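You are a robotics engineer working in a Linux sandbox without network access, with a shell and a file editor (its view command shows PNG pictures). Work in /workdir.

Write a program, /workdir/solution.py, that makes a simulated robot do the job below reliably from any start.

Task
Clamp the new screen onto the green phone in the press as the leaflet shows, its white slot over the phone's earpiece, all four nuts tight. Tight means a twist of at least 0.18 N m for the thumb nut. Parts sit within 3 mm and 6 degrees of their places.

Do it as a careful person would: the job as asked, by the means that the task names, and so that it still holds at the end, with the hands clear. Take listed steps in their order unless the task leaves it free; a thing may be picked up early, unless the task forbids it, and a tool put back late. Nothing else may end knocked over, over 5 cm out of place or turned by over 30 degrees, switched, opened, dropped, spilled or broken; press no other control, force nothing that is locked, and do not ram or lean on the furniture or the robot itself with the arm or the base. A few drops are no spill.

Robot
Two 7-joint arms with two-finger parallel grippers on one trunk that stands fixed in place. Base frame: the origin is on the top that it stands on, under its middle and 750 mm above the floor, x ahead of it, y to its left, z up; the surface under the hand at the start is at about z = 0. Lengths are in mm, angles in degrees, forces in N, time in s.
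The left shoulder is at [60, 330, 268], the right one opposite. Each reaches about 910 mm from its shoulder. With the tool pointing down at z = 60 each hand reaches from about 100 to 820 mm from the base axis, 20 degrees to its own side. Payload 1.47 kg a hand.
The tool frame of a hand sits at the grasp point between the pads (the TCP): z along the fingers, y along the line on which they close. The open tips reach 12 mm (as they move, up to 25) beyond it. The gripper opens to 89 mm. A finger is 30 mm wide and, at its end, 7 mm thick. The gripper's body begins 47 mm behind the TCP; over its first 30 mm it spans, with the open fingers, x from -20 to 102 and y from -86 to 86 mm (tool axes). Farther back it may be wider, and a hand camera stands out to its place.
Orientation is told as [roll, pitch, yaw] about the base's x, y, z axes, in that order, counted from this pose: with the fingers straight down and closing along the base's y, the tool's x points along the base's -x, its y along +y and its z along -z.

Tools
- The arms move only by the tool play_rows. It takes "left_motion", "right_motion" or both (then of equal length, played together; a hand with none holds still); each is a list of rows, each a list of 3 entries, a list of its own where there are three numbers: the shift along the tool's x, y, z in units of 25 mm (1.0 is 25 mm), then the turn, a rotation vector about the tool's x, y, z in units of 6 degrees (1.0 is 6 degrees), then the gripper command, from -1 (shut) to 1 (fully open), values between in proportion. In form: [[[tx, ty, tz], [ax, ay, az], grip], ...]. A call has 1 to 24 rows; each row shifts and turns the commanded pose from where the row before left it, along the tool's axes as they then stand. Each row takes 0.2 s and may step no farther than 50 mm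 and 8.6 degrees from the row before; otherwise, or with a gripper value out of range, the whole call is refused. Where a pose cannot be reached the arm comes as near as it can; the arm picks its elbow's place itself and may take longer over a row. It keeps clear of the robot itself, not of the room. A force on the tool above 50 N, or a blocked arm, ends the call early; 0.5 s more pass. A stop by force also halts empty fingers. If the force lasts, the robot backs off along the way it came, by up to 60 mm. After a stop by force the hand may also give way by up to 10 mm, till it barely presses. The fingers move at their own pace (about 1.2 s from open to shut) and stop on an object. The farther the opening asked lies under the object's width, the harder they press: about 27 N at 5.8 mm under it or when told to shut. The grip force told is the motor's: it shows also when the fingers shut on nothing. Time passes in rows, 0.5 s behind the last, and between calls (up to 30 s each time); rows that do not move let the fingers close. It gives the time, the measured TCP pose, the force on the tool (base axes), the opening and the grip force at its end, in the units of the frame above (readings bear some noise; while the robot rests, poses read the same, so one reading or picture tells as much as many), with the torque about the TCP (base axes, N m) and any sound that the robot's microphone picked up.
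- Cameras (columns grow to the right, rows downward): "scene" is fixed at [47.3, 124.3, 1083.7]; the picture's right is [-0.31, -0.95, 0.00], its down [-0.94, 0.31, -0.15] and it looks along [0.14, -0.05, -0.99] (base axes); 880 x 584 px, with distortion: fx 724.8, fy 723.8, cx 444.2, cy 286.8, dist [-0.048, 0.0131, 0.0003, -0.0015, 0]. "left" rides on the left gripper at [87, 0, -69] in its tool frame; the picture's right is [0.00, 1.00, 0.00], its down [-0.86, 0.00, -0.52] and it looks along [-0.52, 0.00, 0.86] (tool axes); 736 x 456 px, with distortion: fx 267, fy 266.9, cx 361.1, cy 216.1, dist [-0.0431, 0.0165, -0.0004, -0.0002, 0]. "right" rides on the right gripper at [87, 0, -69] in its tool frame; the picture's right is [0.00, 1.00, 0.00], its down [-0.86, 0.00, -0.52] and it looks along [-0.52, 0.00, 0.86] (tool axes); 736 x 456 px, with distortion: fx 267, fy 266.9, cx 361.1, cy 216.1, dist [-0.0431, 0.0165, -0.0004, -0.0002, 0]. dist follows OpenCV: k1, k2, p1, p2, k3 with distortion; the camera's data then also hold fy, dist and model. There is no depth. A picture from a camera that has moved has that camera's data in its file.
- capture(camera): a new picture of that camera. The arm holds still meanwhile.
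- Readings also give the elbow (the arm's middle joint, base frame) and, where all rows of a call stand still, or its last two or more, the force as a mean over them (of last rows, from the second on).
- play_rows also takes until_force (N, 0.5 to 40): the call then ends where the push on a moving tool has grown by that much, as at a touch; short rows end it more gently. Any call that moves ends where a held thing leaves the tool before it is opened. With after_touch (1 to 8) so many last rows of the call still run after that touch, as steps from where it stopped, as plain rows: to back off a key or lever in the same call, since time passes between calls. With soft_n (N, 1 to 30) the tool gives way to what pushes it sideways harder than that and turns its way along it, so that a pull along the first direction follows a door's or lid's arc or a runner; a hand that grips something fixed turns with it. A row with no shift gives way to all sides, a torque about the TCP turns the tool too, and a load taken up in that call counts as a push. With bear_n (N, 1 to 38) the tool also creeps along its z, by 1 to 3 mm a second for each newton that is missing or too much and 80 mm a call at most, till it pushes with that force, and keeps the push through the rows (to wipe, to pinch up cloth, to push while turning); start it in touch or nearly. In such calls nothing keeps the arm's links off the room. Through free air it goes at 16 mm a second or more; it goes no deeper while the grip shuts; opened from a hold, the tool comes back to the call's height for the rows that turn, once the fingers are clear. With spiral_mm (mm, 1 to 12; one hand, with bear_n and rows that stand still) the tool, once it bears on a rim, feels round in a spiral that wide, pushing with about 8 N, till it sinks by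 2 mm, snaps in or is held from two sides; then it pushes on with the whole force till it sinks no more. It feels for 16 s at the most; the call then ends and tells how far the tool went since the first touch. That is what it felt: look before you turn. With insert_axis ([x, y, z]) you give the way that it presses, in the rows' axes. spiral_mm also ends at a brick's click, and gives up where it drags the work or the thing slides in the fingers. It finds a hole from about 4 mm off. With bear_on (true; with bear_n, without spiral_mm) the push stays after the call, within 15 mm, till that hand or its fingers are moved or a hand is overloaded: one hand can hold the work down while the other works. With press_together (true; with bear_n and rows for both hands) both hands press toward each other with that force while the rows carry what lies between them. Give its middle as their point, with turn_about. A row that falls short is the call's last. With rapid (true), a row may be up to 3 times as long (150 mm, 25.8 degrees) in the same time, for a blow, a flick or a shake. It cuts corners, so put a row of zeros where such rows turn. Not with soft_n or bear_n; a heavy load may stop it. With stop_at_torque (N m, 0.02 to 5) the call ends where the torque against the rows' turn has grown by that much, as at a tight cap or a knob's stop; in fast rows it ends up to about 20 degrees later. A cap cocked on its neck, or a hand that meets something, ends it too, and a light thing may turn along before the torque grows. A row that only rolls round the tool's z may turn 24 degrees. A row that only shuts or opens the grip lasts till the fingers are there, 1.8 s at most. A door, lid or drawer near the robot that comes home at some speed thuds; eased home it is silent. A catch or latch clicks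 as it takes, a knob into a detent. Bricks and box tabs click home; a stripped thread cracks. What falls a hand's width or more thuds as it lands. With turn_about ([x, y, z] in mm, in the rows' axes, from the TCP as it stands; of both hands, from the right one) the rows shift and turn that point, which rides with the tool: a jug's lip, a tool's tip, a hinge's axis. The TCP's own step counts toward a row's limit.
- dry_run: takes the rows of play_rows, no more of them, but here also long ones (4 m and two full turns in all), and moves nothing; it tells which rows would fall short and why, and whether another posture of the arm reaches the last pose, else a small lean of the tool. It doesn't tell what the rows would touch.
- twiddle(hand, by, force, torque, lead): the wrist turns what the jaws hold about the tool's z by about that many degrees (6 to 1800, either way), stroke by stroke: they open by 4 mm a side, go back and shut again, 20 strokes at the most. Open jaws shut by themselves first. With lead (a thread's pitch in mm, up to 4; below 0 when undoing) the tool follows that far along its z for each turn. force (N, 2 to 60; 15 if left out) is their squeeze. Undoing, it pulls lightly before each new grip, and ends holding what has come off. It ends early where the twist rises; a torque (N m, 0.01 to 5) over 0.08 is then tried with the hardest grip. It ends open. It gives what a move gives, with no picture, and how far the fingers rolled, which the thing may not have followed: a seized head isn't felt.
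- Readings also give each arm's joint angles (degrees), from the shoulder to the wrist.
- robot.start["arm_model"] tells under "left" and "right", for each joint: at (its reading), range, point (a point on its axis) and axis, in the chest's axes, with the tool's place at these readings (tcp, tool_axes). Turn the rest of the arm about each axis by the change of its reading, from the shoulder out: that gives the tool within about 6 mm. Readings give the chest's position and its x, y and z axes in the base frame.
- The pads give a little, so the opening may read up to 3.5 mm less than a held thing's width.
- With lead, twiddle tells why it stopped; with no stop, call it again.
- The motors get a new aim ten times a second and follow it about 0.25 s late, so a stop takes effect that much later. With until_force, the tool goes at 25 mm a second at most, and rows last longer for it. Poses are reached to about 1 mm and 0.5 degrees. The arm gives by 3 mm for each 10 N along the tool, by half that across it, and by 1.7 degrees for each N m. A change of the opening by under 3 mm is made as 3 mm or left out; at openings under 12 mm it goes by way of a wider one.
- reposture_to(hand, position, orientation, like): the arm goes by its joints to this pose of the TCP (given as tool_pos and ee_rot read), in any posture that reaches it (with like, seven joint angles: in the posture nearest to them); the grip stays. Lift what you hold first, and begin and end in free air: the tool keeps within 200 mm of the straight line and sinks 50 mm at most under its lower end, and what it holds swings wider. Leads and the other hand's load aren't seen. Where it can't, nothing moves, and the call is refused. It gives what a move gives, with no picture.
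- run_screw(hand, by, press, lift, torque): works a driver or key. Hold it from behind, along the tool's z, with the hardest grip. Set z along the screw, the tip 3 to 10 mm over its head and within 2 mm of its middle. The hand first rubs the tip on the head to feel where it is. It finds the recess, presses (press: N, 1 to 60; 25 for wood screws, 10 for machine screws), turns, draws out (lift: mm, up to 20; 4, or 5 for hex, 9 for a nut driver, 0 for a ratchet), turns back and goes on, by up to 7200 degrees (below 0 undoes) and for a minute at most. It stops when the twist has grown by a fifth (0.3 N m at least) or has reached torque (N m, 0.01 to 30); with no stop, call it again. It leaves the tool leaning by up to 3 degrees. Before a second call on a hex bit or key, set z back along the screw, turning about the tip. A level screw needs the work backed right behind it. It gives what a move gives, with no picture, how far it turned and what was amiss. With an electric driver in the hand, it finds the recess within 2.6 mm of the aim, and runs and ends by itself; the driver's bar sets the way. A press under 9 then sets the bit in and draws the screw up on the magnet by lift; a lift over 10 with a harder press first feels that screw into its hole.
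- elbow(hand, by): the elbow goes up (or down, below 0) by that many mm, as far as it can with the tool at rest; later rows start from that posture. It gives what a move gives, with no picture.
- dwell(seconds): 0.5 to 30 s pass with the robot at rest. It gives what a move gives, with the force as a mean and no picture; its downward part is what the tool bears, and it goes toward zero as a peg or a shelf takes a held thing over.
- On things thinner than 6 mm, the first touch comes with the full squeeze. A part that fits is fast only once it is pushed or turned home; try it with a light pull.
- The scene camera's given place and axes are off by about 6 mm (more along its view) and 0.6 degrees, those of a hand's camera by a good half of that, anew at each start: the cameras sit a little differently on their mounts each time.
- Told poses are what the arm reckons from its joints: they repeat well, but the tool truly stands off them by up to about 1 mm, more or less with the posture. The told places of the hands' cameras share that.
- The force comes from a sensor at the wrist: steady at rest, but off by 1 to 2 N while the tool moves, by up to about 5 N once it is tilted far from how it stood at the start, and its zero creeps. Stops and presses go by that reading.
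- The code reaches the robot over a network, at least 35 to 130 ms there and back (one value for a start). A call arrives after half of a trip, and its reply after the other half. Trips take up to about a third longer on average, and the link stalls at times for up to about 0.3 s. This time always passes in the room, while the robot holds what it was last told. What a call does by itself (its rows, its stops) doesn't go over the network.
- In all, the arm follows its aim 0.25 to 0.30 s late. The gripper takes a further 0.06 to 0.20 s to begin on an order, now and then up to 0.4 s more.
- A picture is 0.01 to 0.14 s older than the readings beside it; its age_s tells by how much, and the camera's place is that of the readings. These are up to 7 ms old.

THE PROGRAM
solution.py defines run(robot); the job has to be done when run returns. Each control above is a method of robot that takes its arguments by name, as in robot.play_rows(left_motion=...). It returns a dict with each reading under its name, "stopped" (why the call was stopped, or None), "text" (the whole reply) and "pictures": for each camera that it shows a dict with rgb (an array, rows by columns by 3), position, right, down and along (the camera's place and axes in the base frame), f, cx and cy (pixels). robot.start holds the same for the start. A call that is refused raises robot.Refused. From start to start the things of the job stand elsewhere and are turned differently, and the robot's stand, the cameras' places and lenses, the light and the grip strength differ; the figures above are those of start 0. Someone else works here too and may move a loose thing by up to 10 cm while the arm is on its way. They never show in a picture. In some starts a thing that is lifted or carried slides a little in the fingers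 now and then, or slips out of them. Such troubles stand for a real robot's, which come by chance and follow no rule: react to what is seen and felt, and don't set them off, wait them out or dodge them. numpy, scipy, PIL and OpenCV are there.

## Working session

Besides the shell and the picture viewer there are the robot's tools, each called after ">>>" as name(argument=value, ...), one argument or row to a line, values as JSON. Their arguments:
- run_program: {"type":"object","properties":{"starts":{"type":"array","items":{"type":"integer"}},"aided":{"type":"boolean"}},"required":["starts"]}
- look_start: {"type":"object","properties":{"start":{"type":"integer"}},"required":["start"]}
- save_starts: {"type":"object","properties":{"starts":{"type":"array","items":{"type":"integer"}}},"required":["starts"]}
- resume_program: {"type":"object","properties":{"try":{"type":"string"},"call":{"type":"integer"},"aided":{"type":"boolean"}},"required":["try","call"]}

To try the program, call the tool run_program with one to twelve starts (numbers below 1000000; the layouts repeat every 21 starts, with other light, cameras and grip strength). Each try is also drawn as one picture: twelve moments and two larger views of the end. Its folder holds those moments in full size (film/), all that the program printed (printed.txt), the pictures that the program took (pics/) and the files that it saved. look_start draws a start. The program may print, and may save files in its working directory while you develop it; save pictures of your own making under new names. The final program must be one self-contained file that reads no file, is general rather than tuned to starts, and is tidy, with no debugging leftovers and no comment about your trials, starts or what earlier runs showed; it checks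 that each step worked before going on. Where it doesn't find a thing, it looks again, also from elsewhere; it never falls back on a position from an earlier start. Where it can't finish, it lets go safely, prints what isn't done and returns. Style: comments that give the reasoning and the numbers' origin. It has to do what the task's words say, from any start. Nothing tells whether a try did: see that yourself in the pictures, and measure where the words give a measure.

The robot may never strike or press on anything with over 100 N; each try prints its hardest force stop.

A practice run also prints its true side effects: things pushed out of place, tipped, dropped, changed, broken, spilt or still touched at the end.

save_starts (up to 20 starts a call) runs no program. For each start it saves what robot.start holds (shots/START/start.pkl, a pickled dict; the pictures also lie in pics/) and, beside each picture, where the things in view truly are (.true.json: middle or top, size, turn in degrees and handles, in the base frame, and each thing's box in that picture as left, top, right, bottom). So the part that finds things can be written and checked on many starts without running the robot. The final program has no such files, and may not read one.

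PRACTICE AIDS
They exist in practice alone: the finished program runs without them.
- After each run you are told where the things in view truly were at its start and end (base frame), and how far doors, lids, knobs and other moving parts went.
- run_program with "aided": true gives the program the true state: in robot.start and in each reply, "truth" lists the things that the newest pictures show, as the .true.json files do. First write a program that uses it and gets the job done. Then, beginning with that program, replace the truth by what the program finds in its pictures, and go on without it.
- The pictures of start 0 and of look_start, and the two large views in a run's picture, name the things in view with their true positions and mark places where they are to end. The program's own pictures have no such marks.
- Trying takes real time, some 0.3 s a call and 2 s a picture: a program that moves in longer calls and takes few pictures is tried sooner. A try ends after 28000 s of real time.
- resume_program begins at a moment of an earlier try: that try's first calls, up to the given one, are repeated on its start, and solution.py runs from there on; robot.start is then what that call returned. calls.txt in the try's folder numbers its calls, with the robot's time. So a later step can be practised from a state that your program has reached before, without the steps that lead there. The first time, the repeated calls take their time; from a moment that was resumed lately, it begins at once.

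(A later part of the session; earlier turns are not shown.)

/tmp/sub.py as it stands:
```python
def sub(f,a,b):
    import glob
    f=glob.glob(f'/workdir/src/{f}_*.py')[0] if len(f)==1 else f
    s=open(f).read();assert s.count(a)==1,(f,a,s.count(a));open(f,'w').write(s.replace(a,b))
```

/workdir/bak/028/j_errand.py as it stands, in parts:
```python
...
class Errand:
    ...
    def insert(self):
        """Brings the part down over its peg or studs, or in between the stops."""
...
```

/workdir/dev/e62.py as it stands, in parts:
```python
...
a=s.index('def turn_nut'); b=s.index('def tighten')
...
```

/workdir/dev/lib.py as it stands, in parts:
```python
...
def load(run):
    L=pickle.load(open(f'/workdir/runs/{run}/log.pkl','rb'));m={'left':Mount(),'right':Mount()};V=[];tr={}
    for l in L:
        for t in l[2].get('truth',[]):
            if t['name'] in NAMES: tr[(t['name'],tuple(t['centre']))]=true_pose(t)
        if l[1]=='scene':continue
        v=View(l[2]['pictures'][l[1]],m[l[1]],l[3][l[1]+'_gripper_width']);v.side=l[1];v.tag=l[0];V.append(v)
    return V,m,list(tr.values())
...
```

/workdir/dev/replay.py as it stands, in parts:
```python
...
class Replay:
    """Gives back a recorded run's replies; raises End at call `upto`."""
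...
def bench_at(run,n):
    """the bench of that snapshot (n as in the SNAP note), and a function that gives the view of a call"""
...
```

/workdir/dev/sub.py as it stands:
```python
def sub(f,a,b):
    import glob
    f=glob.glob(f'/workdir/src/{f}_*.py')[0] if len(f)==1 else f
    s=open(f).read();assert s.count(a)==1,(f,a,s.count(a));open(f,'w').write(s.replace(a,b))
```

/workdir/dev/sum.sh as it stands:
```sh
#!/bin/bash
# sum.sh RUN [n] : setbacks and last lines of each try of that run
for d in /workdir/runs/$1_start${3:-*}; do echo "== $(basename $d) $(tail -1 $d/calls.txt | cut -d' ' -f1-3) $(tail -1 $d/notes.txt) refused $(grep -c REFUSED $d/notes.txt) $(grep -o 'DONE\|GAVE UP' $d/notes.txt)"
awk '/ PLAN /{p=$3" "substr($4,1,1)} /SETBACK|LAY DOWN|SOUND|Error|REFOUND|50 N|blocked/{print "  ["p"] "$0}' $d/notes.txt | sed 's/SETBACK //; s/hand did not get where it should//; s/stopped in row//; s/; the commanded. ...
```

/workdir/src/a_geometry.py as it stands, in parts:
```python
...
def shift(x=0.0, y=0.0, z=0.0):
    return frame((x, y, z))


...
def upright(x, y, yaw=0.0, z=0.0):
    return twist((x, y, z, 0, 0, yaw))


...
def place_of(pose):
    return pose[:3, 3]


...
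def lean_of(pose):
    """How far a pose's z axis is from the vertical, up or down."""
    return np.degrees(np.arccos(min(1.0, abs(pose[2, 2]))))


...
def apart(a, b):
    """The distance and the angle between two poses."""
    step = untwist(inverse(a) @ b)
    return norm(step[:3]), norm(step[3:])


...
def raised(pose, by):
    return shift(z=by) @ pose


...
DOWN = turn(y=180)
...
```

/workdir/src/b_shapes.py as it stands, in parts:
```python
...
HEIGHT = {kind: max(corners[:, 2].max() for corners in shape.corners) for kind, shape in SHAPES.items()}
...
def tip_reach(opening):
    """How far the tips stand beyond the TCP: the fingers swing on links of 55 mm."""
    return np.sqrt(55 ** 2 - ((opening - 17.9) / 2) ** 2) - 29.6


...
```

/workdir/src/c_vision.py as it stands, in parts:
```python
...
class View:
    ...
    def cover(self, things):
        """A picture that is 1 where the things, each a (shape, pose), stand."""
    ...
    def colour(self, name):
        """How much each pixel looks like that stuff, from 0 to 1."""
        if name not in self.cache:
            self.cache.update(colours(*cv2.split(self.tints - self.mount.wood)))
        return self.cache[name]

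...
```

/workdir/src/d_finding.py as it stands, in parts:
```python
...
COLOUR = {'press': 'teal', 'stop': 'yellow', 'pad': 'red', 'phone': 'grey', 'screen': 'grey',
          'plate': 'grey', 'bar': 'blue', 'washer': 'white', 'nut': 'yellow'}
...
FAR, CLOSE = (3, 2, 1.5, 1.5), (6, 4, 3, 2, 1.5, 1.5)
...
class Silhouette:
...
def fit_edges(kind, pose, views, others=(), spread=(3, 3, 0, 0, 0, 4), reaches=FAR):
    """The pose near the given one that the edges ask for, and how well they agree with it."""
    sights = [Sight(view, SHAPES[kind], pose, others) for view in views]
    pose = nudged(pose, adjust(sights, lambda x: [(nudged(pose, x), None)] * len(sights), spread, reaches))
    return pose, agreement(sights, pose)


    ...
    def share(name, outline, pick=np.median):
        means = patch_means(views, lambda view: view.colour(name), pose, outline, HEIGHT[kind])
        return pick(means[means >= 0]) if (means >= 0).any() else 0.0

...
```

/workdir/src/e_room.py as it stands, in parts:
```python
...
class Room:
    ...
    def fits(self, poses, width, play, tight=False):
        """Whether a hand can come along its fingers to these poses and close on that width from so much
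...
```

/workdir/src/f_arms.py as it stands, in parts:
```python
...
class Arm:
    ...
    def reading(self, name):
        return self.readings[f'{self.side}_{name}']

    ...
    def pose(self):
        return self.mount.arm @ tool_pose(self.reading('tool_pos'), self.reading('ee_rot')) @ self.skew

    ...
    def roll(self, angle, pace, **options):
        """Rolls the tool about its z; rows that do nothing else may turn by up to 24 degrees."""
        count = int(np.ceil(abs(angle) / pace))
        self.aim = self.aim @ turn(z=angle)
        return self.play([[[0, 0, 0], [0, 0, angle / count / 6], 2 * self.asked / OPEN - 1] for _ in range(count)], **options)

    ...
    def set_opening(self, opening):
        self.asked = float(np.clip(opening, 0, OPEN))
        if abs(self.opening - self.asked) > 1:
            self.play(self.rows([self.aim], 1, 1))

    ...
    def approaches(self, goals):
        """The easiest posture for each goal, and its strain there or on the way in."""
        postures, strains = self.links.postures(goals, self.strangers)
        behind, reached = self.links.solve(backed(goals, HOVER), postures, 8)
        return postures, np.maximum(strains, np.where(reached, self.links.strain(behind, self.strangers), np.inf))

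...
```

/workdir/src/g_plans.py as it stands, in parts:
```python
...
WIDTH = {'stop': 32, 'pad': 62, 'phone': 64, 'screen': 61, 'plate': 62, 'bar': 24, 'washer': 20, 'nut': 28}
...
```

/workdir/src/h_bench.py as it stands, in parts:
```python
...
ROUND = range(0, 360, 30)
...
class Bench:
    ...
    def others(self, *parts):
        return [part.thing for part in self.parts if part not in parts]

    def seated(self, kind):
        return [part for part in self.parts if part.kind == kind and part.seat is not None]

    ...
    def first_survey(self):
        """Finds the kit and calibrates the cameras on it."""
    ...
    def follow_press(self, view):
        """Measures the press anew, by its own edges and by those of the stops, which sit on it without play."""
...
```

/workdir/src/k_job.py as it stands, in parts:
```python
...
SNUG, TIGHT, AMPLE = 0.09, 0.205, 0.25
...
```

```bash
cd /workdir; for s in 324 327; do ls -la runs/056_start$s | head -12; cat runs/056_start$s/printed.txt | tail -5; tail -3 runs/056_start$s/calls.txt; done; ls -ld --time-style=+%T runs/056_* | awk '{print $6,$7}'; sed -n 20,28p runs/056_start325/calls.txt; free -m; nproc; cat /sys/fs/cgroup/memory.max /sys/fs/cgroup/memory.events 2>/dev/null
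```

```text
total 1528
drwxr-xr-x   4 agent agent    4096 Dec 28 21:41 .
drwxr-xr-x 142 agent agent    4096 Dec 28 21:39 ..
-rw-r--r--   1 agent agent     463 Jan  1  1970 calls.txt
drwxr-xr-x   2 agent agent    4096 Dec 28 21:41 film
-rw-r--r--   1 agent agent 1395556 Jan  1  1970 film.png
drwxr-xr-x   2 agent agent    4096 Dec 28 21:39 pics
-rw-r--r--   1 agent agent       0 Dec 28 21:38 printed.txt
-rw-r--r--   1 agent agent  143795 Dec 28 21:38 solution.py
21 35.3 s capture
22 38.7 s reposture_to
23 38.7 s capture
total 1532
drwxr-xr-x   4 agent agent    4096 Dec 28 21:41 .
drwxr-xr-x 142 agent agent    4096 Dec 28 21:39 ..
-rw-r--r--   1 agent agent     488 Jan  1  1970 calls.txt
drwxr-xr-x   2 agent agent    4096 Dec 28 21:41 film
-rw-r--r--   1 agent agent 1396888 Jan  1  1970 film.png
drwxr-xr-x   2 agent agent    4096 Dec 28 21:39 pics
-rw-r--r--   1 agent agent       0 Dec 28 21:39 printed.txt
-rw-r--r--   1 agent agent  143795 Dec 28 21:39 solution.py
22 39.7 s capture
23 42.9 s reposture_to
24 43.0 s capture
22:25:49 runs/056_start159
22:31:38 runs/056_start243
22:29:02 runs/056_start320
22:27:49 runs/056_start323
21:41:15 runs/056_start324
22:31:28 runs/056_start325
22:25:52 runs/056_start326
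21:41:19 runs/056_start327
22:24:15 runs/056_start328
22:24:00 runs/056_start329
22:32:12 runs/056_start330
22:27:13 runs/056_start331
20 34.1 s reposture_to
21 34.2 s capture
22 37.4 s reposture_to
23 37.5 s capture
24 65.1 s reposture_to
25 65.2 s capture
26 68.3 s reposture_to
27 68.4 s capture
28 71.6 s reposture_to
               total        used        free      shared  buff/cache   available
Mem:            3984         317        3711          13         160        3667
Swap:              0           0           0
2
```

```bash
cd /workdir; dev/sum.sh 056 7 | cut -c1-110
```

```text
== 056_start159 955 1664.2 s cpu 200 refused 4 DONE
  [stop l] 105 there is no free way for the left hand
== 056_start243 1009 1684.1 s cpu 192 refused 1 DONE
  [nut l] 1006 no hand gets there
== 056_start320 995 1639.0 s cpu 82 refused 6 DONE
  [phone l] 171 the phone is not where it was
  [phone l] 186 REFOUND phone [129 475 0.00] 0.00 None 0.76 []
  [bar r] 305 there is no free way for the right hand
  [bar r] 315 there is no free way for the right hand
== 056_start323 1089 1718.3 s cpu 111 refused 0 DONE
  [stop l] 134 the left  ( 13 : the held thing left the tool; the co
  [stop l] 141 REFOUND stop [303 297 14.0] 0.00 None 0.74 []
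  [screen l] 228 the left  ( 8 : the held thing left the tool; the com
  [screen l] 235 REFOUND screen [437 431 13.0] 3.3 None 0.67 []
  [screen l] 245 the fingers did not get hold of the screen
  [screen l] 252 REFOUND screen [447 432 9.6] 8.3 None 0.77 []
  [screen l] 267 REFOUND screen [470 356 0.00] 0.00 None 0.84 []
== 056_start324 23 38.7 s  refused  
== 056_start325 1102 1796.2 s cpu 98 refused 0 DONE
  [stop l] 87 the stop is not where it was
  [stop l] 94 REFOUND stop [181 620 0.00] 0.00 None 0.85 []
  [plate l] 280 LAY DOWN None
  [plate l] 283 the plate does not go into its place
  [plate l] 290 REFOUND plate [345 317 28] 0.00 0 0.85 []
  [washer l] 363 the left  ( 9 : the held thing left the tool; the com
  [washer l] 370 REFOUND washer [422 137 0.00] 0.00 None 0.86 []
== 056_start326 950 1566.0 s cpu 78 refused 0 DONE
  [stop l] 120 the stop is not where it was
  [stop l] 128 REFOUND stop [50 -53 0.00] 0.00 None 0.74 []
== 056_start327 24 43.0 s  refused  
== 056_start328 885 1542.5 s cpu 119 refused 0 DONE
  [nut r] 884 no hand gets there
== 056_start329 921 1510.6 s cpu 80 refused 3 DONE
  [stop r] 137 there is no free way for the right hand
  [screen l] 234 the screen is not where it was
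  [screen l] 241 REFOUND screen [362 481 12.0] 0.00 None 0.80 []
== 056_start330 994 1834.1 s cpu 78 refused 0 DONE
  [stop r] 100 the stop is not where it was
  [stop r] 110 REFOUND stop [205 412 0.00] 0.00 None 0.80 []
== 056_start331 921 1564.8 s cpu 75 refused 6 DONE
  [stop r] 123 there is no free way for the right hand
  [stop r] 133 there is no free way for the right handtail: cannot open '/workdir/runs/056_start324/notes.txt' for reading: No such file or directory
grep: /workdir/runs/056_start324/notes.txt: No such file or directory
grep: /workdir/runs/056_start324/notes.txt: No such file or directory
awk: fatal: cannot open file `/workdir/runs/056_start324/notes.txt' for reading: No such file or directory
tail: cannot open '/workdir/runs/056_start327/notes.txt' for reading: No such file or directory
grep: /workdir/runs/056_start327/notes.txt: No such file or directory
grep: /workdir/runs/056_start327/notes.txt: No such file or directory
awk: fatal: cannot open file `/workdir/runs/056_start327/notes.txt' for reading: No such file or directory
```

```bash
cd /workdir; python3 - <<'E'
import glob,re
for f in sorted(glob.glob('runs/056_*/notes.txt')):
    L=open(f).read().split('\n');out=[];cur=None;pre=[]
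    for l in L:
        w=l.split()
        if len(w)<2: continue
        if w[1]=='NUT': cur=[w[2],{}];out.append(cur)
        if w[1]=='stroke':
            if cur: cur[1][w[2]]=w[3]+('' if w[4]=='True' else '~')
            elif w[4]=='True': pre.append(w[3])
    print(f[14:17],pre,' '.join(s+':'+'+'.join(d.values()) for s,d in out))
    print('     ',' '.join(l.split()[-1]+'/'+l.split('[')[1].split()[2] for l in L if 'STOP CHECK' in l),[l.split(' ',1)[1] for l in L if 'PUSH DOWN' in l])
E
```

```text
159 [] 0:220 2:178 1:217 3:199 0:82+4.0 2:78+23 1:74+24~ 3:83+15.0 0:9.5+7.9 2:7.8+24~ 1:0.60+24~ 3:5.1+3.1
      0.92/0.03 0.87/0.04 0.90/-0.13 0.96/-0.13 ['PUSH DOWN 2 0.33 [0.60 0.30 5.8]']
243 [] 0:197 2:172 1:188 3:120 0:86+24~ 2:76+6.9 1:106+11.4 3:82+11.5 0:52+11.0 2:11.9+14.9 1:26+9.2 3:15.1+13.9 0:29+6.7 2:32+3.9 1:1.5+2.7 3:5.5+3.5 0:13.8+1.7 2:1.4+3.1
      0.85/-0.21 0.87/0.22 0.91/0.35 0.85/-0.35 []
320 [] 0:213 2:180 1:232 3:196 0:76+18.6 2:76+17.9 1:87+24~ 3:71+24~ 0:45+2.1 2:28+7.4 1:24+10.5 3:8.2+6.4 0:12.7+2.6 2:8.5+2.7
      0.79/0.23 0.80/0.26 0.82/-0.11 0.86/-0.36 ['PUSH DOWN 0 0.56 [-2.6 -2.4 9.5]']
323 [] 0:253 2:171 1:237 3:184 0:48+24~ 2:71+24~ 1:50+24~ 3:216+1.00 0:19.4+12.4 2:26+13.9 1:8.2+6.0 3:2.2+24~ 0:1.9+24~ 2:2.1+1.9
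      0.73/0.71 0.81/0.83 0.91/0.54 0.86/0.26 ['PUSH DOWN 2 0.21 [-2.7 -0.30 8.2]']
325 [] 0:221 2:201 1:182 3:201 0:50+24~ 2:62+23 1:109+13.8 3:76+10.6 0:25+9.0 2:16.1+6.9 1:26+2.5 3:19.4+5.9 0:4.3+1.9 2:27+3.3 1:1.4+24~ 3:32+2.9 0:6.4+1.9 2:0.20+4.7 1:1.1+1.4 3:7.5+3.3
      0.84/0.51 0.77/0.67 0.84/0.48 0.86/0.41 ['PUSH DOWN 2 0.11 [-4.5 1.5 9.6]', 'PUSH DOWN 0 0.01 [-1.7 -0.50 8.6]']
326 [] 0:241 2:185 1:215 3:223 0:41+24~ 2:84+24~ 1:78+16.0 3:49+20 0:47+3.1 2:33+6.5 1:18.0+4.4 3:5.4+24~ 0:15.9+3.1 2:5.2+10.9
      0.75/0.02 0.87/0.05 0.70/-0.12 0.75/0.01 ['PUSH DOWN 1 -0.87 [0.20 -4.0 9.0]']
328 ['793'] 0:223 2:1175 1:230 3:158 0:49+16.6 2:78+18.5 1:67+13.3 3:92+22 0:9.2+14.8 2:2.7+24~ 1:10.8+6.4 3:7.5+4.1
      0.89/0.04 0.80/0.02 0.86/0.07 0.85/-0.20 []
329 [] 0:186 2:177 1:200 3:171 0:111+24~ 2:77+8.1 1:130+4.9 3:70+24~ 0:13.3+8.1 2:12.7+12.9 1:5.2+2.1 3:13.6+6.0
      0.77/0.20 0.80/-0.03 0.86/-0.09 0.85/0.45 ['PUSH DOWN 2 0.63 [-0.90 0.20 7.8]']
330 [] 0:219 2:148 1:206 3:171 0:93+12.7 2:92+24~ 1:85+16.9 3:66+6.7 0:28+11.1 2:13.0+6.8 1:17.1+3.8 3:45+4.9 0:2.0+4.4 2:18.6+9.6 1:21+1.9 3:13.0+2.7
      0.78/0.38 0.80/0.19 0.88/0.65 0.88/0.16 ['PUSH DOWN 0 0.64 [-4.5 -1.4 10.3]']
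331 [] 0:224 2:184 1:217 3:202 0:51+22 2:55+24~ 1:83+16.3 3:61+11.1 0:10.4+8.3 2:17.6+1.1 1:17.2+3.4 3:9.3+4.5
      0.66/0.27 0.78/-0.23 0.80/-0.26 0.66/0.24 ['PUSH DOWN 2 -0.00 [-2.8 -0.80 9.9]', 'PUSH DOWN 1 0.29 [-1.5 0.20 10.0]']
```

```bash
cd /workdir; sed -n 135,150p src/c_vision.py; grep -n "\.cache\|\.light\|\.colour(\|open_view\|\.tints\|\.rgb" src/[c-k]*.py | cut -c1-170; sed -n '/^def top_view/,/^def spots/p' src/d_finding.py; sed -n '/^def carve/,/^def /p' src/e_room.py
```

```text
        'plate': neutral * (1 - dark),
    }
    return {name: share.astype(np.float32) for name, share in found.items()}


def fill(mask, pixels):
    cv2.fillConvexPoly(mask, cv2.convexHull((16 * pixels).round().astype(np.int32)), 1, shift=4)


def sample(image, pixels, outside=0.0, smooth=cv2.INTER_LINEAR):
    """The image's values at an array of pixel places of two dimensions."""
    return cv2.remap(image, pixels.astype(np.float32), None, smooth,
                     borderMode=cv2.BORDER_CONSTANT, borderValue=(outside,) * 4)


def hidden_by(things, eye, points):
src/c_vision.py:24:        self.rgb = picture['rgb']
src/c_vision.py:32:        self.light = cv2.GaussianBlur((self.rgb.astype(np.float32) / 255) ** 2.2, (0, 0), 0.6)
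src/c_vision.py:33:        self.cache = {}
src/c_vision.py:62:        size = np.array(self.rgb.shape[1::-1])
src/c_vision.py:67:        mask = np.zeros(self.rgb.shape[:2], np.uint8)
src/c_vision.py:80:    def open_view(self):
src/c_vision.py:82:        if self.cache.get('known') != self.mount.known:
src/c_vision.py:83:            self.cache.update(known=self.mount.known, open=1 - self.cover([self.hand]).astype(np.float32))
src/c_vision.py:84:        return self.cache['open']
src/c_vision.py:89:        red, green, blue = cv2.split(np.log(self.light + 0.004))
src/c_vision.py:94:        if name not in self.cache:
src/c_vision.py:95:            self.cache.update(colours(*cv2.split(self.tints - self.mount.wood)))
src/c_vision.py:96:        return self.cache[name]
src/c_vision.py:100:        plain = self.colour(COLOUR[kind])
src/c_vision.py:101:        own = self.cache.get(kind, plain)
src/c_vision.py:102:        self.cache['sought'] = np.where(self.cover(press) > 0, own, np.maximum(own, plain))
src/c_vision.py:189:        profile = sum(sample(view.light, lines + k * along[:, None], smooth=cv2.INTER_CUBIC) for k in (-1, 0, 1)) / 3
src/d_finding.py:28:        tints.append(sample(view.tints, pixels)[sample(view.open_view, pixels) > 0.99])
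src/d_finding.py:39:        weight = sample(view.open_view * (1 - view.cover(masks)), pixels) * (ray[..., 2] / norm(ray)) ** 2 / norm(ray) ** 2
src/d_finding.py:42:            sums[name] = sums[name] + weight * sample(view.colour(name), pixels)
src/d_finding.py:83:        shown = view.open_view * (1 - view.cover(others)) if others else view.open_view
src/d_finding.py:85:        self.votes = self.shown * (2 * sample(view.colour(colour), patch) - 1)
src/d_finding.py:125:    showing = [view for view in views if sample(view.open_view, view.pixels(point)[None, None])[0, 0] > 0.5]
src/d_finding.py:205:        shown = sample(view.open_view, pixels) * (unit(place_of(view.pose) - points[12]) @ pose[:3, 2] > 0.2)
src/d_finding.py:213:        means = patch_means(views, lambda view: view.colour(name), pose, outline, HEIGHT[kind])
src/d_finding.py:227:    middle, *sides = (np.log(0.004 + patch_means(views, lambda view: view.light[..., 1].copy(), pose,
src/e_room.py:48:        bare = np.maximum(view.colour('wood') > 0.8, cv2.dilate(view.cover(things), np.ones((7, 7))))
src/e_room.py:50:        clear.append(view.open_view * cv2.morphologyEx(bare, cv2.MORPH_OPEN, np.ones((11, 11))))
def top_view(views, names, box, step, z, masks=()):
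    """The colours at the height z as seen from above. Near and steep views count most; glare, the
    arms and all that is far off that height show elsewhere in each view and are outvoted."""
    points = grid(box, step, z)
    total, sums = 1e-12, dict.fromkeys(names, 0.0)
    for view in views:
        pixels, ray = view.pixels(points), place_of(view.pose) - points
        weight = sample(view.open_view * (1 - view.cover(masks)), pixels) * (ray[..., 2] / norm(ray)) ** 2 / norm(ray) ** 2
        total = total + weight
        for name in names:
            sums[name] = sums[name] + weight * sample(view.colour(name), pixels)
    return {name: (sums[name] / total).astype(np.float32) for name in names}


def spots(image, wood, box, step, size, rim=6.0):
def carve(views, things):
    """The heights of whatever else stands on the table, the things being known.

    A point is free if views see bare wood or a known thing through it.
    """
    clear = []
    for view in views:
        bare = np.maximum(view.colour('wood') > 0.8, cv2.dilate(view.cover(things), np.ones((7, 7))))
        # Small patches don't count: print and shiny metal can have the wood's colour too.
        clear.append(view.open_view * cv2.morphologyEx(bare, cv2.MORPH_OPEN, np.ones((11, 11))))
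    levels = (2, 20, 32, 46, 62, 80, 100, 125, 155, 190, 225, TALL)
    heights, solid = np.zeros(CELLS.shape[:2], np.float32), True
    for low, high in zip(levels, levels[1:]):
        votes = sum(sample(image, view.pixels(CELLS + (0, 0, low))) for view, image in zip(views, clear))
        solid = solid & (votes < (0.9 if low == levels[0] else 1.9))
        heights[solid] = high
    return heights


def wary(heights, things):
```

```bash
cd /workdir; cat > dev/t65.py <<'E'
import pickle,glob,numpy as np,sys
rows=[]
for f in sorted(glob.glob(f'runs/{sys.argv[1]}_*/rec.pkl')):
    st,log=pickle.load(open(f,'rb'))
    for i,(n,k,r) in enumerate(log):
        if n=='play_rows' and k.get('stop_at_torque',0)>0.15 and isinstance(r,dict):
            s='left' if 'left_motion' in k else 'right';g,o=log[i-1][2],log[i-2][2]
            d=(g[s+'_ee_rot'][2]-r[s+'_ee_rot'][2]+180)%360-180
            row=int(r['stopped'].split()[3]) if r['stopped'] else -1
            rows.append((int(f[14:17]),k['stop_at_torque'],o[s+'_torque'][2],g[s+'_torque'][2],r[s+'_torque'][2],d,row,k[s+'_motion'][0][1][2]*6,r['time_s']-g['time_s'],g[s+'_finger_force']))
R=np.array(rows);np.set_printoptions(suppress=True,linewidth=160,precision=2)
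print('grip bias',np.percentile(R[:,3]-R[:,2],[0,5,25,50,75,95,100]),'after',np.percentile((R[:,4]-R[:,2])[R[:,6]>0],[0,5,25,50,75,95,100]))
print('no stop after',(R[:,4]-R[:,2])[R[:,6]<0])
print(R[R[:,0]==325][:,1:])
for row in range(1,9): m=(R[:,6]==row)&(R[:,1]<0.22);print(row,m.sum(),R[m,5].round(1)[:14])
E
python3 dev/t65.py 056
```

```text
grip bias [-0.11 -0.06 -0.03  0.    0.02  0.05  0.11] after [-0.23 -0.2  -0.17 -0.14 -0.08  0.    0.09]
no stop after [-0.04  0.17 -0.02  0.17  0.08  0.13  0.16  0.14  0.18  0.02  0.14  0.2   0.11 -0.02  0.18  0.2  -0.04  0.2   0.18  0.1   0.    0.01  0.21  0.17  0.06  0.11
  0.22]
[[ 0.2   0.05  0.01 -0.1  50.3  14.    4.    6.   21.8 ]
 [ 0.25  0.04  0.06  0.22 23.3  -1.    3.    3.   21.7 ]
 [ 0.2   0.04  0.03 -0.11 62.5  17.    4.    5.8  21.6 ]
 [ 0.25  0.04  0.04  0.04 23.4   8.    3.    3.7  21.3 ]
 [ 0.2   0.04  0.05  0.24 95.6  -1.    4.    7.8  21.2 ]
 [ 0.2   0.04  0.   -0.1  13.    5.    4.    1.5  21.6 ]
 [ 0.25  0.04  0.02 -0.11 13.8   7.    3.    2.6  21.6 ]
 [ 0.2   0.04  0.02 -0.1  76.3  20.    4.    6.3  21.6 ]
 [ 0.25  0.04 -0.03 -0.12 10.6   5.    3.    1.8  21.5 ]
 [ 0.2   0.05 -0.01 -0.08 24.9   7.    4.    3.4  22.2 ]
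 [ 0.25  0.05  0.05 -0.06  9.    4.    3.    1.9  21.5 ]
 [ 0.2   0.04  0.1  -0.1  16.1   6.    4.    1.6  21.2 ]
 [ 0.25  0.05 -0.02 -0.06  6.9   3.    3.    1.4  21.5 ]
 [ 0.2   0.05  0.14 -0.13 25.7   9.    4.    2.6  20.9 ]
 [ 0.25  0.05  0.07 -0.12  2.5   3.    3.    1.1  21.4 ]
 [ 0.2   0.05  0.05 -0.13 19.4   6.    4.    1.8  21.3 ]
 [ 0.25  0.04  0.   -0.15  5.9   3.    3.    1.4  21.6 ]
 [ 0.2   0.04  0.09  0.03  4.3   3.    4.    1.1  21.3 ]
 [ 0.25  0.05  0.05 -0.13  1.9   3.    3.    1.   21.7 ]
 [ 0.2   0.06  0.08 -0.14 27.1   9.    4.    2.6  21.7 ]
 [ 0.25  0.04  0.02 -0.13  3.3   3.    3.    1.1  21.8 ]
 [ 0.2   0.05  0.16  0.    1.4   2.    4.    0.9  21.8 ]
 [ 0.25  0.05  0.07  0.01 23.8  -1.    3.    2.7  21.3 ]
 [ 0.2   0.05  0.07 -0.15 31.7   9.    4.    2.9  22.  ]
 [ 0.25  0.05  0.04 -0.15  2.9   3.    3.    1.1  21.3 ]
 [ 0.2   0.05  0.   -0.14  6.4   4.    4.    1.2  21.5 ]
 [ 0.25  0.05  0.07 -0.14  1.9   3.    3.    1.   21.7 ]
 [ 0.2   0.05  0.05  0.09  0.2   2.    4.    1.   21.8 ]
 [ 0.25  0.05  0.09 -0.04  4.7   3.    3.    1.2  21.2 ]
 [ 0.2   0.06  0.11  0.02  1.1   2.    4.    0.9  21.2 ]
 [ 0.25  0.06  0.08 -0.14  1.4   3.    3.    1.   21.4 ]
 [ 0.2   0.06  0.04 -0.12  7.5   4.    4.    1.3  21.8 ]
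 [ 0.25  0.05  0.03 -0.14  3.3   3.    3.    1.1  21.8 ]]
1 0 []
2 8 [0.6 1.5 1.4 1.9 2.1 1.4 0.2 1.1]
3 14 [7.8 5.1 5.5 8.5 2.2 4.3 5.4 5.2 9.2 2.7 7.5 5.2 2.  9.3]
4 8 [ 9.5  9.9  8.2  8.2  6.4  7.5 13.  10.4]
5 11 [11.9 15.1 13.8 12.7 13.  10.8 13.3 12.7 13.6 13.  17.6]
6 9 [19.4 16.1 19.4 18.  15.9 15.5 17.1 18.6 17.2]
7 3 [25.6 24.9 21.5]
8 4 [26.4 28.2 23.8 23.7]
```

```bash
cd /workdir; cat >> dev/t65.py <<'E'
print('----')
A=[];B=[]
for s in np.unique(R[:,0]):
    Q=R[(R[:,0]==s)&(R[:,1]<0.22)];k=0;first=True
    for q in Q:
        (A if k<4 and first else B if k>=4 else []).append((q[3]-q[2],q[5]));first=q[6]>0;k+=q[6]>0
    print(int(s),Q[:,9].mean().round(1),end='; ')
for X in map(np.array,(A,B)): print('\n',len(X),np.polyfit(X[:,0],X[:,1],1),np.corrcoef(X.T)[0,1].round(2),X[:,1].mean().round(1))
E
python3 dev/t65.py 056 | sed -n '/----/,$p'; python3 - <<'E'
import pickle,numpy as np
for run in('054_start320','054_start322','035_start159','035_start148','032_start146'):
    st,log=pickle.load(open(f'/workdir/runs/{run}/rec.pkl','rb'));last={};acc={};out=[]
    for n,k,r in log:
        if n=='twiddle' and k['torque']>0.15:
            p=tuple((np.array(r[k['hand']+'_tool_pos'][:2])).round());acc[p]=acc.get(p,0)+r.get('fingers rolled',0)
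        if n=='capture':
            for t in r.get('truth',[]):
                if 'nut' in t['name'] and t['centre'][2]>55:
                    c=np.array(t['centre'][:2]);key=next((q for q in last if np.hypot(*(c-q))<10),tuple(c))
                    ps=[p for p in acc if np.hypot(*(c-p))<10]
                    if ps and key in last: out.append('%d>%d'%(sum(acc[p] for p in ps),(last[key]-t['yaw']+30)%360-30))
                    for p in ps: del acc[p]
                    last[key]=t['yaw']
    print(run,out)
E
```

```text
----
159 19.6; 243 19.0; 320 20.6; 323 18.7; 325 21.6; 326 18.6; 328 24.8; 329 18.7; 330 23.1; 331 27.1; 
 40 [192.66  74.51] 0.31 74.6

 64 [22.11 15.48] 0.08 15.2
054_start320 ['372>30', '83>105', '10>3', '1>5', '143>3', '1>0']
054_start322 ['574>104', '1>10']
035_start159 ['363>68', '51>8', '212>15']
035_start148 ['330>45', '1>4']
032_start146 ['402>44', '1>10']
```

```bash
cd /workdir/dev; cat > t66.py <<'E'
from replay import *
for d in sorted(glob.glob('/workdir/runs/056_*/snaps.pkl')+glob.glob('/workdir/runs/052_*/snaps.pkl')):
    run=d.split('/')[-2];S=sorted(pickle.load(open(d,'rb')))
    b,view,R=bench_at(run,S[-1]);out=[]
    for stop in b.seated('stop'):
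        tools = np.array([stop.pose @ upright(3, 3, yaw, HEIGHT['stop']) @ DOWN @ shift(z=-tip_reach(6)) for yaw in ROUND])
        room=b.room(stop);f=room.fits(tools,4,1,tight=True)
        f2=b.room(*b.parts).fits(tools,4,1,tight=True)
        out.append('%d/%d/%s'%(f.sum(),f2.sum(),','.join(str(np.isfinite(a.approaches(tools)[1]).sum()) for a in b.arms)))
    print(run,out)
E
OMP_NUM_THREADS=1 python3 t66.py; grep "STOP CHECK" ../runs/056_start331/notes.txt ../runs/056_start325/notes.txt | cut -d: -f2; awk '$1>895' ../runs/056_start331/notes.txt | grep "press\|PUSH"
```

```text
052_start315 ['11/11/12,12', '10/12/12,12', '7/9/0,11', '4/12/12,12']
052_start316 ['10/12/12,12', '4/12/0,12', '10/12/0,12', '10/12/0,12']
052_start317 ['10/12/12,12', '10/12/0,12', '4/12/0,12', '8/12/12,12']
052_start318 ['10/12/12,12', '6/12/12,12', '4/12/0,12', '10/12/0,12']
052_start319 ['12/12/0,12', '12/12/0,12', '10/12/0,12', '10/12/12,12']
052_start320 ['12/12/0,12', '12/12/0,12', '12/12/12,12', '12/12/12,12']
052_start321 ['12/12/12,12', '10/12/12,12', '12/12/12,12', '10/12/12,12']
056_start159 ['10/12/12,12', '12/12/12,12', '0/0/3,3', '10/12/12,12']
056_start243 ['10/12/12,12', '10/12/12,12', '0/0/3,3', '10/12/12,12']
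056_start320 ['12/12/0,12', '10/12/0,12', '12/12/12,12', '10/12/12,12']
056_start323 ['10/12/12,12', '10/12/12,12', '10/12/0,12', '12/12/0,12']
056_start325 ['10/12/12,12', '8/12/12,12', '10/12/0,12', '10/12/0,12']
056_start326 ['10/12/12,12', '4/12/12,12', '10/12/12,12', '12/12/12,12']
056_start328 ['2/12/0,12', '10/12/12,12', '10/12/12,12', '10/12/0,12']
056_start329 ['8/12/12,12', '12/12/0,12', '10/12/0,12', '10/12/12,12']
056_start330 ['10/12/0,12', '10/12/0,12', '10/12/12,12', '10/12/12,12']
056_start331 ['10/12/12,12', '10/12/0,12', '10/12/0,12', '8/12/12,12']
912 STOP CHECK 2 [0.84 -2.7 0.27 0.36 1.2 -2.2] 0.66
912 STOP CHECK 0 [-0.30 0.11 -0.23 0.18 0.81 0.21] 0.78
912 STOP CHECK 3 [0.13 -0.21 -0.26 -1.00 -0.42 0.15] 0.80
912 STOP CHECK 1 [0.83 -0.25 0.24 -0.58 1.0 1.0] 0.66
1087 STOP CHECK 2 [0.44 -1.9 0.51 -0.14 0.74 -0.58] 0.84
1087 STOP CHECK 1 [-0.41 0.00 0.67 1.1 0.80 -0.11] 0.77
1087 STOP CHECK 0 [-0.28 0.16 0.48 -0.40 1.7 1.4] 0.84
1087 STOP CHECK 3 [-0.21 0.00 0.41 -1.3 0.62 0.22] 0.86
912 press [0.09 -0.68 -0.43] -0.93 0.51
912 press [-0.58 0.75 -0.17] -0.48 0.63
912 press [1.4 -1.2 0.99] 0.02 0.61
918 PUSH DOWN 2 -0.00 [-2.8 -0.80 9.9]
924 PUSH DOWN 1 0.29 [-1.5 0.20 10.0]
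```

```bash
cd /workdir/dev; cat > t67.py <<'E'
from replay import *
import resource,time
def rss(): return resource.getrusage(resource.RUSAGE_SELF).ru_maxrss//1024
R=Replay(sys.argv[1]);print('base',rss())
def wrap_(name):
    f=lib.__dict__[name]
    def g(*a,**k):
        r=f(*a,**k);print(name,rss(),end='; ');return r
    lib.__dict__[name]=g
for n in('learn_wood','candidates','calibrate','carve'): wrap_(n)
b=Bench(R);t=time.process_time()
try: b.first_survey()
except End: print('end')
print('\npeak',rss(),'cpu',round(time.process_time()-t),len(b.parts));print(np.array([place_of(p.pose) for p in b.parts])[:4].round(2).tolist())
E
export OMP_NUM_THREADS=1; python3 t67.py 056_start325
cat > t68.py <<'E'
from replay import *
for d in sorted(glob.glob('/workdir/runs/056_*/snaps.pkl'))[::2]:
    run=d.split('/')[-2];S=sorted(pickle.load(open(d,'rb')))
    n=next(int(l.split()[0]) for l in open(d.replace('snaps.pkl','notes.txt')) if 'STOP CHECK' in l)
    b,view,R=bench_at(run,max(s for s in S if s<n-5));V=[view(i) for i in range(n-8,n+1) if R.log[i-1][0]=='capture'][-3:]
    for v in V: b.follow_press(v)
    for lift in (0,3,4,6):
        out=[]
        for stop in b.seated('stop'):
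            p0=raised(stop.pose,-lift);p,a=fit_edges('stop',p0,V,b.others(stop),(1.5,1.5,1.5,2,2,2),CLOSE);out.append('%.2f/%.1f'%(a,p[2,3]-p0[2,3]))
        print(run[-3:] if not lift else '',lift,*out,end=' | ')
    print()
E
python3 t68.py
```

```text
base 105
learn_wood 179; learn_wood 186; candidates 463; calibrate 463; candidates 470; calibrate 470; carve 470; calibrate 470; 
peak 470 cpu 22 19
[[345.89, 318.39, 0.0], [448.88, 516.57, 0.0], [496.16, 42.12, 0.0], [388.92, -39.66, 0.0]]
159 0 0.92/0.0 0.87/0.0 0.90/-0.1 0.96/-0.1 |  3 0.96/2.9 0.89/2.9 0.94/2.8 0.94/2.7 |  4 0.95/3.8 0.91/3.9 0.93/3.7 0.94/3.7 |  6 0.69/0.2 0.90/5.8 0.65/-0.1 0.95/5.6 | 
320 0 0.79/0.2 0.80/0.3 0.82/-0.1 0.86/-0.4 |  3 0.83/3.1 0.82/3.1 0.81/2.7 0.92/2.5 |  4 0.83/4.0 0.82/4.1 0.81/3.7 0.92/3.4 |  6 0.84/5.8 0.63/1.8 0.55/1.4 0.70/1.0 | 
325 0 0.84/0.5 0.77/0.7 0.84/0.5 0.86/0.4 |  3 0.85/3.4 0.85/3.4 0.83/3.1 0.87/3.2 |  4 0.59/0.2 0.86/4.3 0.81/4.0 0.87/4.2 |  6 0.58/1.7 0.60/0.8 0.63/1.1 0.66/1.6 | 
328 0 0.89/0.0 0.80/0.0 0.86/0.1 0.85/-0.2 |  3 0.92/2.8 0.83/2.9 0.86/2.9 0.86/2.7 |  4 0.90/3.8 0.85/3.9 0.85/3.9 0.87/3.6 |  6 0.90/5.6 0.85/5.8 0.86/5.8 0.86/5.4 | 
330 0 0.78/0.4 0.80/0.2 0.88/0.7 0.88/0.2 |  3 0.81/3.3 0.85/3.1 0.90/3.4 0.90/3.0 |  4 0.83/4.2 0.86/4.0 0.91/4.4 0.90/3.9 |  6 0.68/2.5 0.59/2.2 0.66/-0.0 0.68/1.6 | 
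```

```bash
cd /workdir; cat > dev/e63.py <<'E'
import sys; sys.path.insert(0,'dev')
from sub import sub
sub('c','''        return self.cache[name]

''','''        return self.cache[name] / np.float32(255)

''')
sub('c','''        plain = self.colour(COLOUR[kind])
        own = self.cache.get(kind, plain)
        self.cache['sought'] = np.where(self.cover(press) > 0, own, np.maximum(own, plain))
''','''        plain = self.colour(COLOUR[kind])
        own = self.colour(kind) if kind in self.cache else plain
        self.cache['sought'] = as_bytes(np.where(self.cover(press) > 0, own, np.maximum(own, plain)))
''')
sub('c','''    return {name: share.astype(np.float32) for name, share in found.items()}
''','''    return {name: as_bytes(share) for name, share in found.items()}


def as_bytes(share):
    """A share from 0 to 1 in steps of 1/255; the many maps of a survey would otherwise take some 200 MB."""
    return (255 * share + 0.5).astype(np.uint8)
''')
sub('k','''SNUG, TIGHT, AMPLE = 0.09, 0.205, 0.25
''','''SNUG, TIGHT, AMPLE = 0.09, 0.205, 0.3
''')
sub('k','''# is a good tenth more. AMPLE is about where the pads of a weak grip slide round the rim: 2 x 0.5 x 18 N x 14 mm.
''','''# is a good tenth more; much more can't be asked, as the pads of a weak grip slide from 2 x 0.5 x 16 N x 14 mm on.
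''')
sub('k','''        arm.set_opening(WIDTH['nut'] - 8)
        if abs(arm.opening - WIDTH['nut']) > 4.5:
            break
        start = arm.pose
        stopped = arm.roll(stroke, pace, stop_at_torque=torque)
''','''        slack = arm.reading('torque')[2]
        arm.set_opening(WIDTH['nut'] - 8)
        if abs(arm.opening - WIDTH['nut']) > 4.5:
            break
        # The stop goes by the torque's growth, so what the closing fingers twist the other way is made up for.
        start, against = arm.pose, max(slack - arm.reading('torque')[2], 0)
        stopped = arm.roll(stroke, pace, stop_at_torque=torque + against)
''')
sub('k','''        # A little more is kept in reserve, and bounded by the angle in case the pads slide.
''','''        # A reserve of some 0.04 N m, as far as the pads hold: after a stop the wrist springs back a little.
''')
sub('k','''    for other in bench.seated('nut') if turned > 25 else ():
        other.fast = False
    nut.snug = firm and (turned > 25 or nut.pose[2, 3] < home + 4)
''','''    for other in bench.seated('nut') if turned > 30 else ():
        other.fast = False
    nut.snug = firm and (turned > 30 or nut.pose[2, 3] < home + 4)
''')
sub('k',"final and turned <= 25","final and turned <= 30")
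sub('k','''        pose, agree = fit_edges('stop', stop.pose, views, bench.others(stop), (1.5, 1.5, 1.5, 2, 2, 2), CLOSE)
''','''        pose, agree = max((fit_edges('stop', raised(stop.pose, lift), views, bench.others(stop), (1.5, 1.5, 1.5, 2, 2, 2), CLOSE)
                           for lift in (0, 4, 8)), key=lambda fit: fit[1])
''')
sub('k',"agree > 0.55 and apart(pose, stop.pose)[0] < 2","agree > 0.6 and abs(pose[2, 3] - stop.pose[2, 3]) < 1.8 and lean_of(pose) < 4")
sub('k','sits right, some 0.8 of the edges show','sits right, 0.65 to 0.95 of the edges show')
E
python3 dev/e63.py; cd dev; export OMP_NUM_THREADS=1; python3 t67.py 056_start325; sed -n '/^def grid/,/^def top_view/p;/^def spots/,/^class Patch/p;/^def candidates/,/^def choose/p' ../src/d_finding.py | head -100
```

```text
base 105
learn_wood 179; learn_wood 185; candidates 351; calibrate 351; candidates 357; calibrate 357; carve 357; calibrate 357; 
peak 357 cpu 22 19
[[345.89, 318.39, 0.0], [448.88, 516.57, 0.0], [496.16, 42.12, 0.0], [388.92, -39.66, 0.0]]
def grid(box, step, z=0.0):
    x, y = np.meshgrid(np.arange(box[0], box[1], step), np.arange(box[2], box[3], step), indexing='ij')
    return np.dstack([x, y, np.full(x.shape, z)])


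def learn_wood(mount, views):
    """Most of the table in front of the robot is bare, so the median tint there is the wood's."""
    points = grid((0, 470, -450, 550), 10)
    tints = []
    for view in views:
        pixels = view.pixels(points)
        tints.append(sample(view.tints, pixels)[sample(view.open_view, pixels) > 0.99])
    mount.wood = np.median(np.concatenate(tints), 0).astype(np.float32)


def top_view(views, names, box, step, z, masks=()):
def spots(image, wood, box, step, size, rim=6.0):
    """The best places, as (merit, x, y, yaw), for a patch of that size with wood round it.

    The size is a length and a width, or a diameter.
    """
    half = int((np.hypot(*np.resize(size, 2)) / 2 + rim) / step) + 2
    x, y = np.mgrid[-half:half + 1, -half:half + 1] * step
    yaws = range(0, 180, 5) if len(size) == 2 else (0,)
    merits = []
    for yaw in np.radians(yaws):
        along, across = x * np.cos(yaw) + y * np.sin(yaw), y * np.cos(yaw) - x * np.sin(yaw)
        out = (np.maximum(abs(along) - size[0] / 2, abs(across) - size[1] / 2) if len(size) == 2
               else np.hypot(x, y) - size[0] / 2)
        inside, around = out < -1, (out > 1.5) & (out < 1.5 + rim)
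        # Other things round it count half as much against it as its own colour does.
        merits.append(cv2.filter2D(image, -1, inside / inside.sum())
                      - cv2.filter2D((image + 1 - wood) / 2, -1, around / around.sum()))
    best, which = np.max(merits, 0), np.argmax(merits, 0)
    peaks = np.argwhere((best == ndimage.maximum_filter(best, int(1.5 * min(size) / step))) & (best > 0.25))
    found = [(best[i, j], box[0] + i * step, box[2] + j * step, yaws[which[i, j]]) for i, j in peaks]
    return sorted(found, reverse=True)


class Silhouette:
    """Tells for many poses of a part how well its outline covers its colour in one view."""

    def __init__(self, view, kind, colour, pose, others=(), room=20.0):
        self.view, self.camera, self.shape = view, view.pose, SHAPES[kind]
        self.corners = np.concatenate(self.shape.corners)
        self.cuts = np.cumsum([len(corners) for corners in self.shape.corners])[:-1]
        near = apply(pose, self.corners)[:, None] + room * np.r_[np.eye(3), -np.eye(3)]
        pixels = view.pixels(near).reshape(-1, 2)
        self.origin, far = pixels.min(0).clip(-300, 1000), pixels.max(0).clip(-300, 1000)
        # Some 100 pixels across are enough for a rough pose, and keep the search quick.
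        self.step = max(0.7, (far - self.origin).max() / 110)
        patch = self.origin + grid((0, far[1] - self.origin[1] + 1, 0, far[0] - self.origin[0] + 1),
                                   self.step)[..., 1::-1]
        shown = view.open_view * (1 - view.cover(others)) if others else view.open_view
        self.shown = sample(shown, patch)
        self.votes = self.shown * (2 * sample(view.colour(colour), patch) - 1)
        self.area = max(self.mask(pose).sum(), 1)

    def mask(self, pose):
        mask = np.zeros(self.votes.shape, np.uint8)
        pixels = (self.view.pixels(apply(pose, self.corners), self.camera) - self.origin) / self.step
        for piece in np.split(pixels, self.cuts):
            fill(mask, piece)
        return mask

    def merit(self, pose):
        return self.votes[self.mask(pose) > 0].sum() / self.area

    def match(self, pose):
        """The share of the part's colour inside its outline less that just outside: 1 at best."""
        mask = self.mask(pose)
        around = cv2.dilate(mask, np.ones((7, 7), np.uint8)) > cv2.dilate(mask, np.ones((3, 3), np.uint8))
        inside, outside = (self.votes[where].sum() / max(self.shown[where].sum(), 1) for where in (mask > 0, around))
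        return (inside - outside) / 2


def climb(merit, pose, steps, halvings=3):
    """Improves a pose by trying the given steps (each a twist, in its own axes) to and fro."""
    best, steps = merit(pose), np.array(steps, float)
    for _ in range(halvings):
        for _ in range(8):
            before = best
            for step in np.r_[steps, -steps]:
                value = merit(pose @ twist(step))
                if value > best:
                    best, pose = value, pose @ twist(step)
            if best == before:
                break
        steps = steps / 2
    return best, pose


def best_views(views, pose, count=4):
    """The views that show a place nearest and most from above."""
    point = place_of(pose)
    showing = [view for view in views if sample(view.open_view, view.pixels(point)[None, None])[0, 0] > 0.5]
    return sorted(showing, key=lambda view: norm(place_of(view.pose) - point))[:count]


def fit_edges(kind, pose, views, others=(), spread=(3, 3, 0, 0, 0, 4), reaches=FAR):
```

```bash
cd /workdir; ls; ls src dev | head -150; cat dev/build.sh; wc -l src/*.py
```

```text
__pycache__
bak
dev
pics
runs
shots
show_truth.py
solution.py
src
start0
dev:
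build.sh
cal.pkl
calls.py
core0.py
e1.py
e10.py
e11.py
e12.py
e13.py
e14.py
e2.py
e3.py
e4.py
e5.py
e6.py
e60.py
e61.py
e62.py
e63.py
e7.py
e8.py
e9.py
e_scr.py
e_stub.py
e_to.py
e_to2.py
found.pkl
inj.sh
lib.py
mk.sh
mlib.py
mount0.pkl
nt.sh
pics.py
replay.py
resume.py
sheet.py
stat.py
sub.py
sum.sh
t1.py
t10.py
t11.py
t12.py
t13.py
t14.py
t2.py
t20.py
t21.py
t22.py
t23.py
t24.py
t25.py
t26.py
t27.py
t28.py
t29.py
t3.py
t30.py
t31.py
t32.py
t33.py
t34.py
t35.py
t36.py
t37.py
t38.py
t39.py
t4.py
t40.py
t41.py
t42.py
t43.py
t44.py
t45.py
t46.py
t47.py
t5.py
t50.py
t51.py
t6.py
t60.py
t61.py
t62.py
t63.py
t64.py
t65.py
t66.py
t67.py
t68.py
t7.py
t8.py
t9.py
tail.py
tr.py
why.py
zoom.py
zp.py

src:
a_geometry.py
b_shapes.py
c_vision.py
d_finding.py
e_room.py
f_arms.py
g_plans.py
h_bench.py
i_planner.py
j_errand.py
k_job.py
#!/bin/bash
# build.sh dev [inject-dict] -> with logging; build.sh -> final (note() lines removed)
cd /workdir
if [ "$1" = dev ]; then cat src/*.py dev/tail.py | sed "s/^#INJECT/INJECT = dict($2)/" > solution.py
else cat src/*.py | grep -v '^ *note(' > solution.py; fi
python3 -m py_compile solution.py && wc -l solution.py
   137 src/a_geometry.py
   188 src/b_shapes.py
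   254 src/c_vision.py
   353 src/d_finding.py
   177 src/e_room.py
   298 src/f_arms.py
   310 src/g_plans.py
   290 src/h_bench.py
    94 src/i_planner.py
   207 src/j_errand.py
   308 src/k_job.py
  2616 total
```

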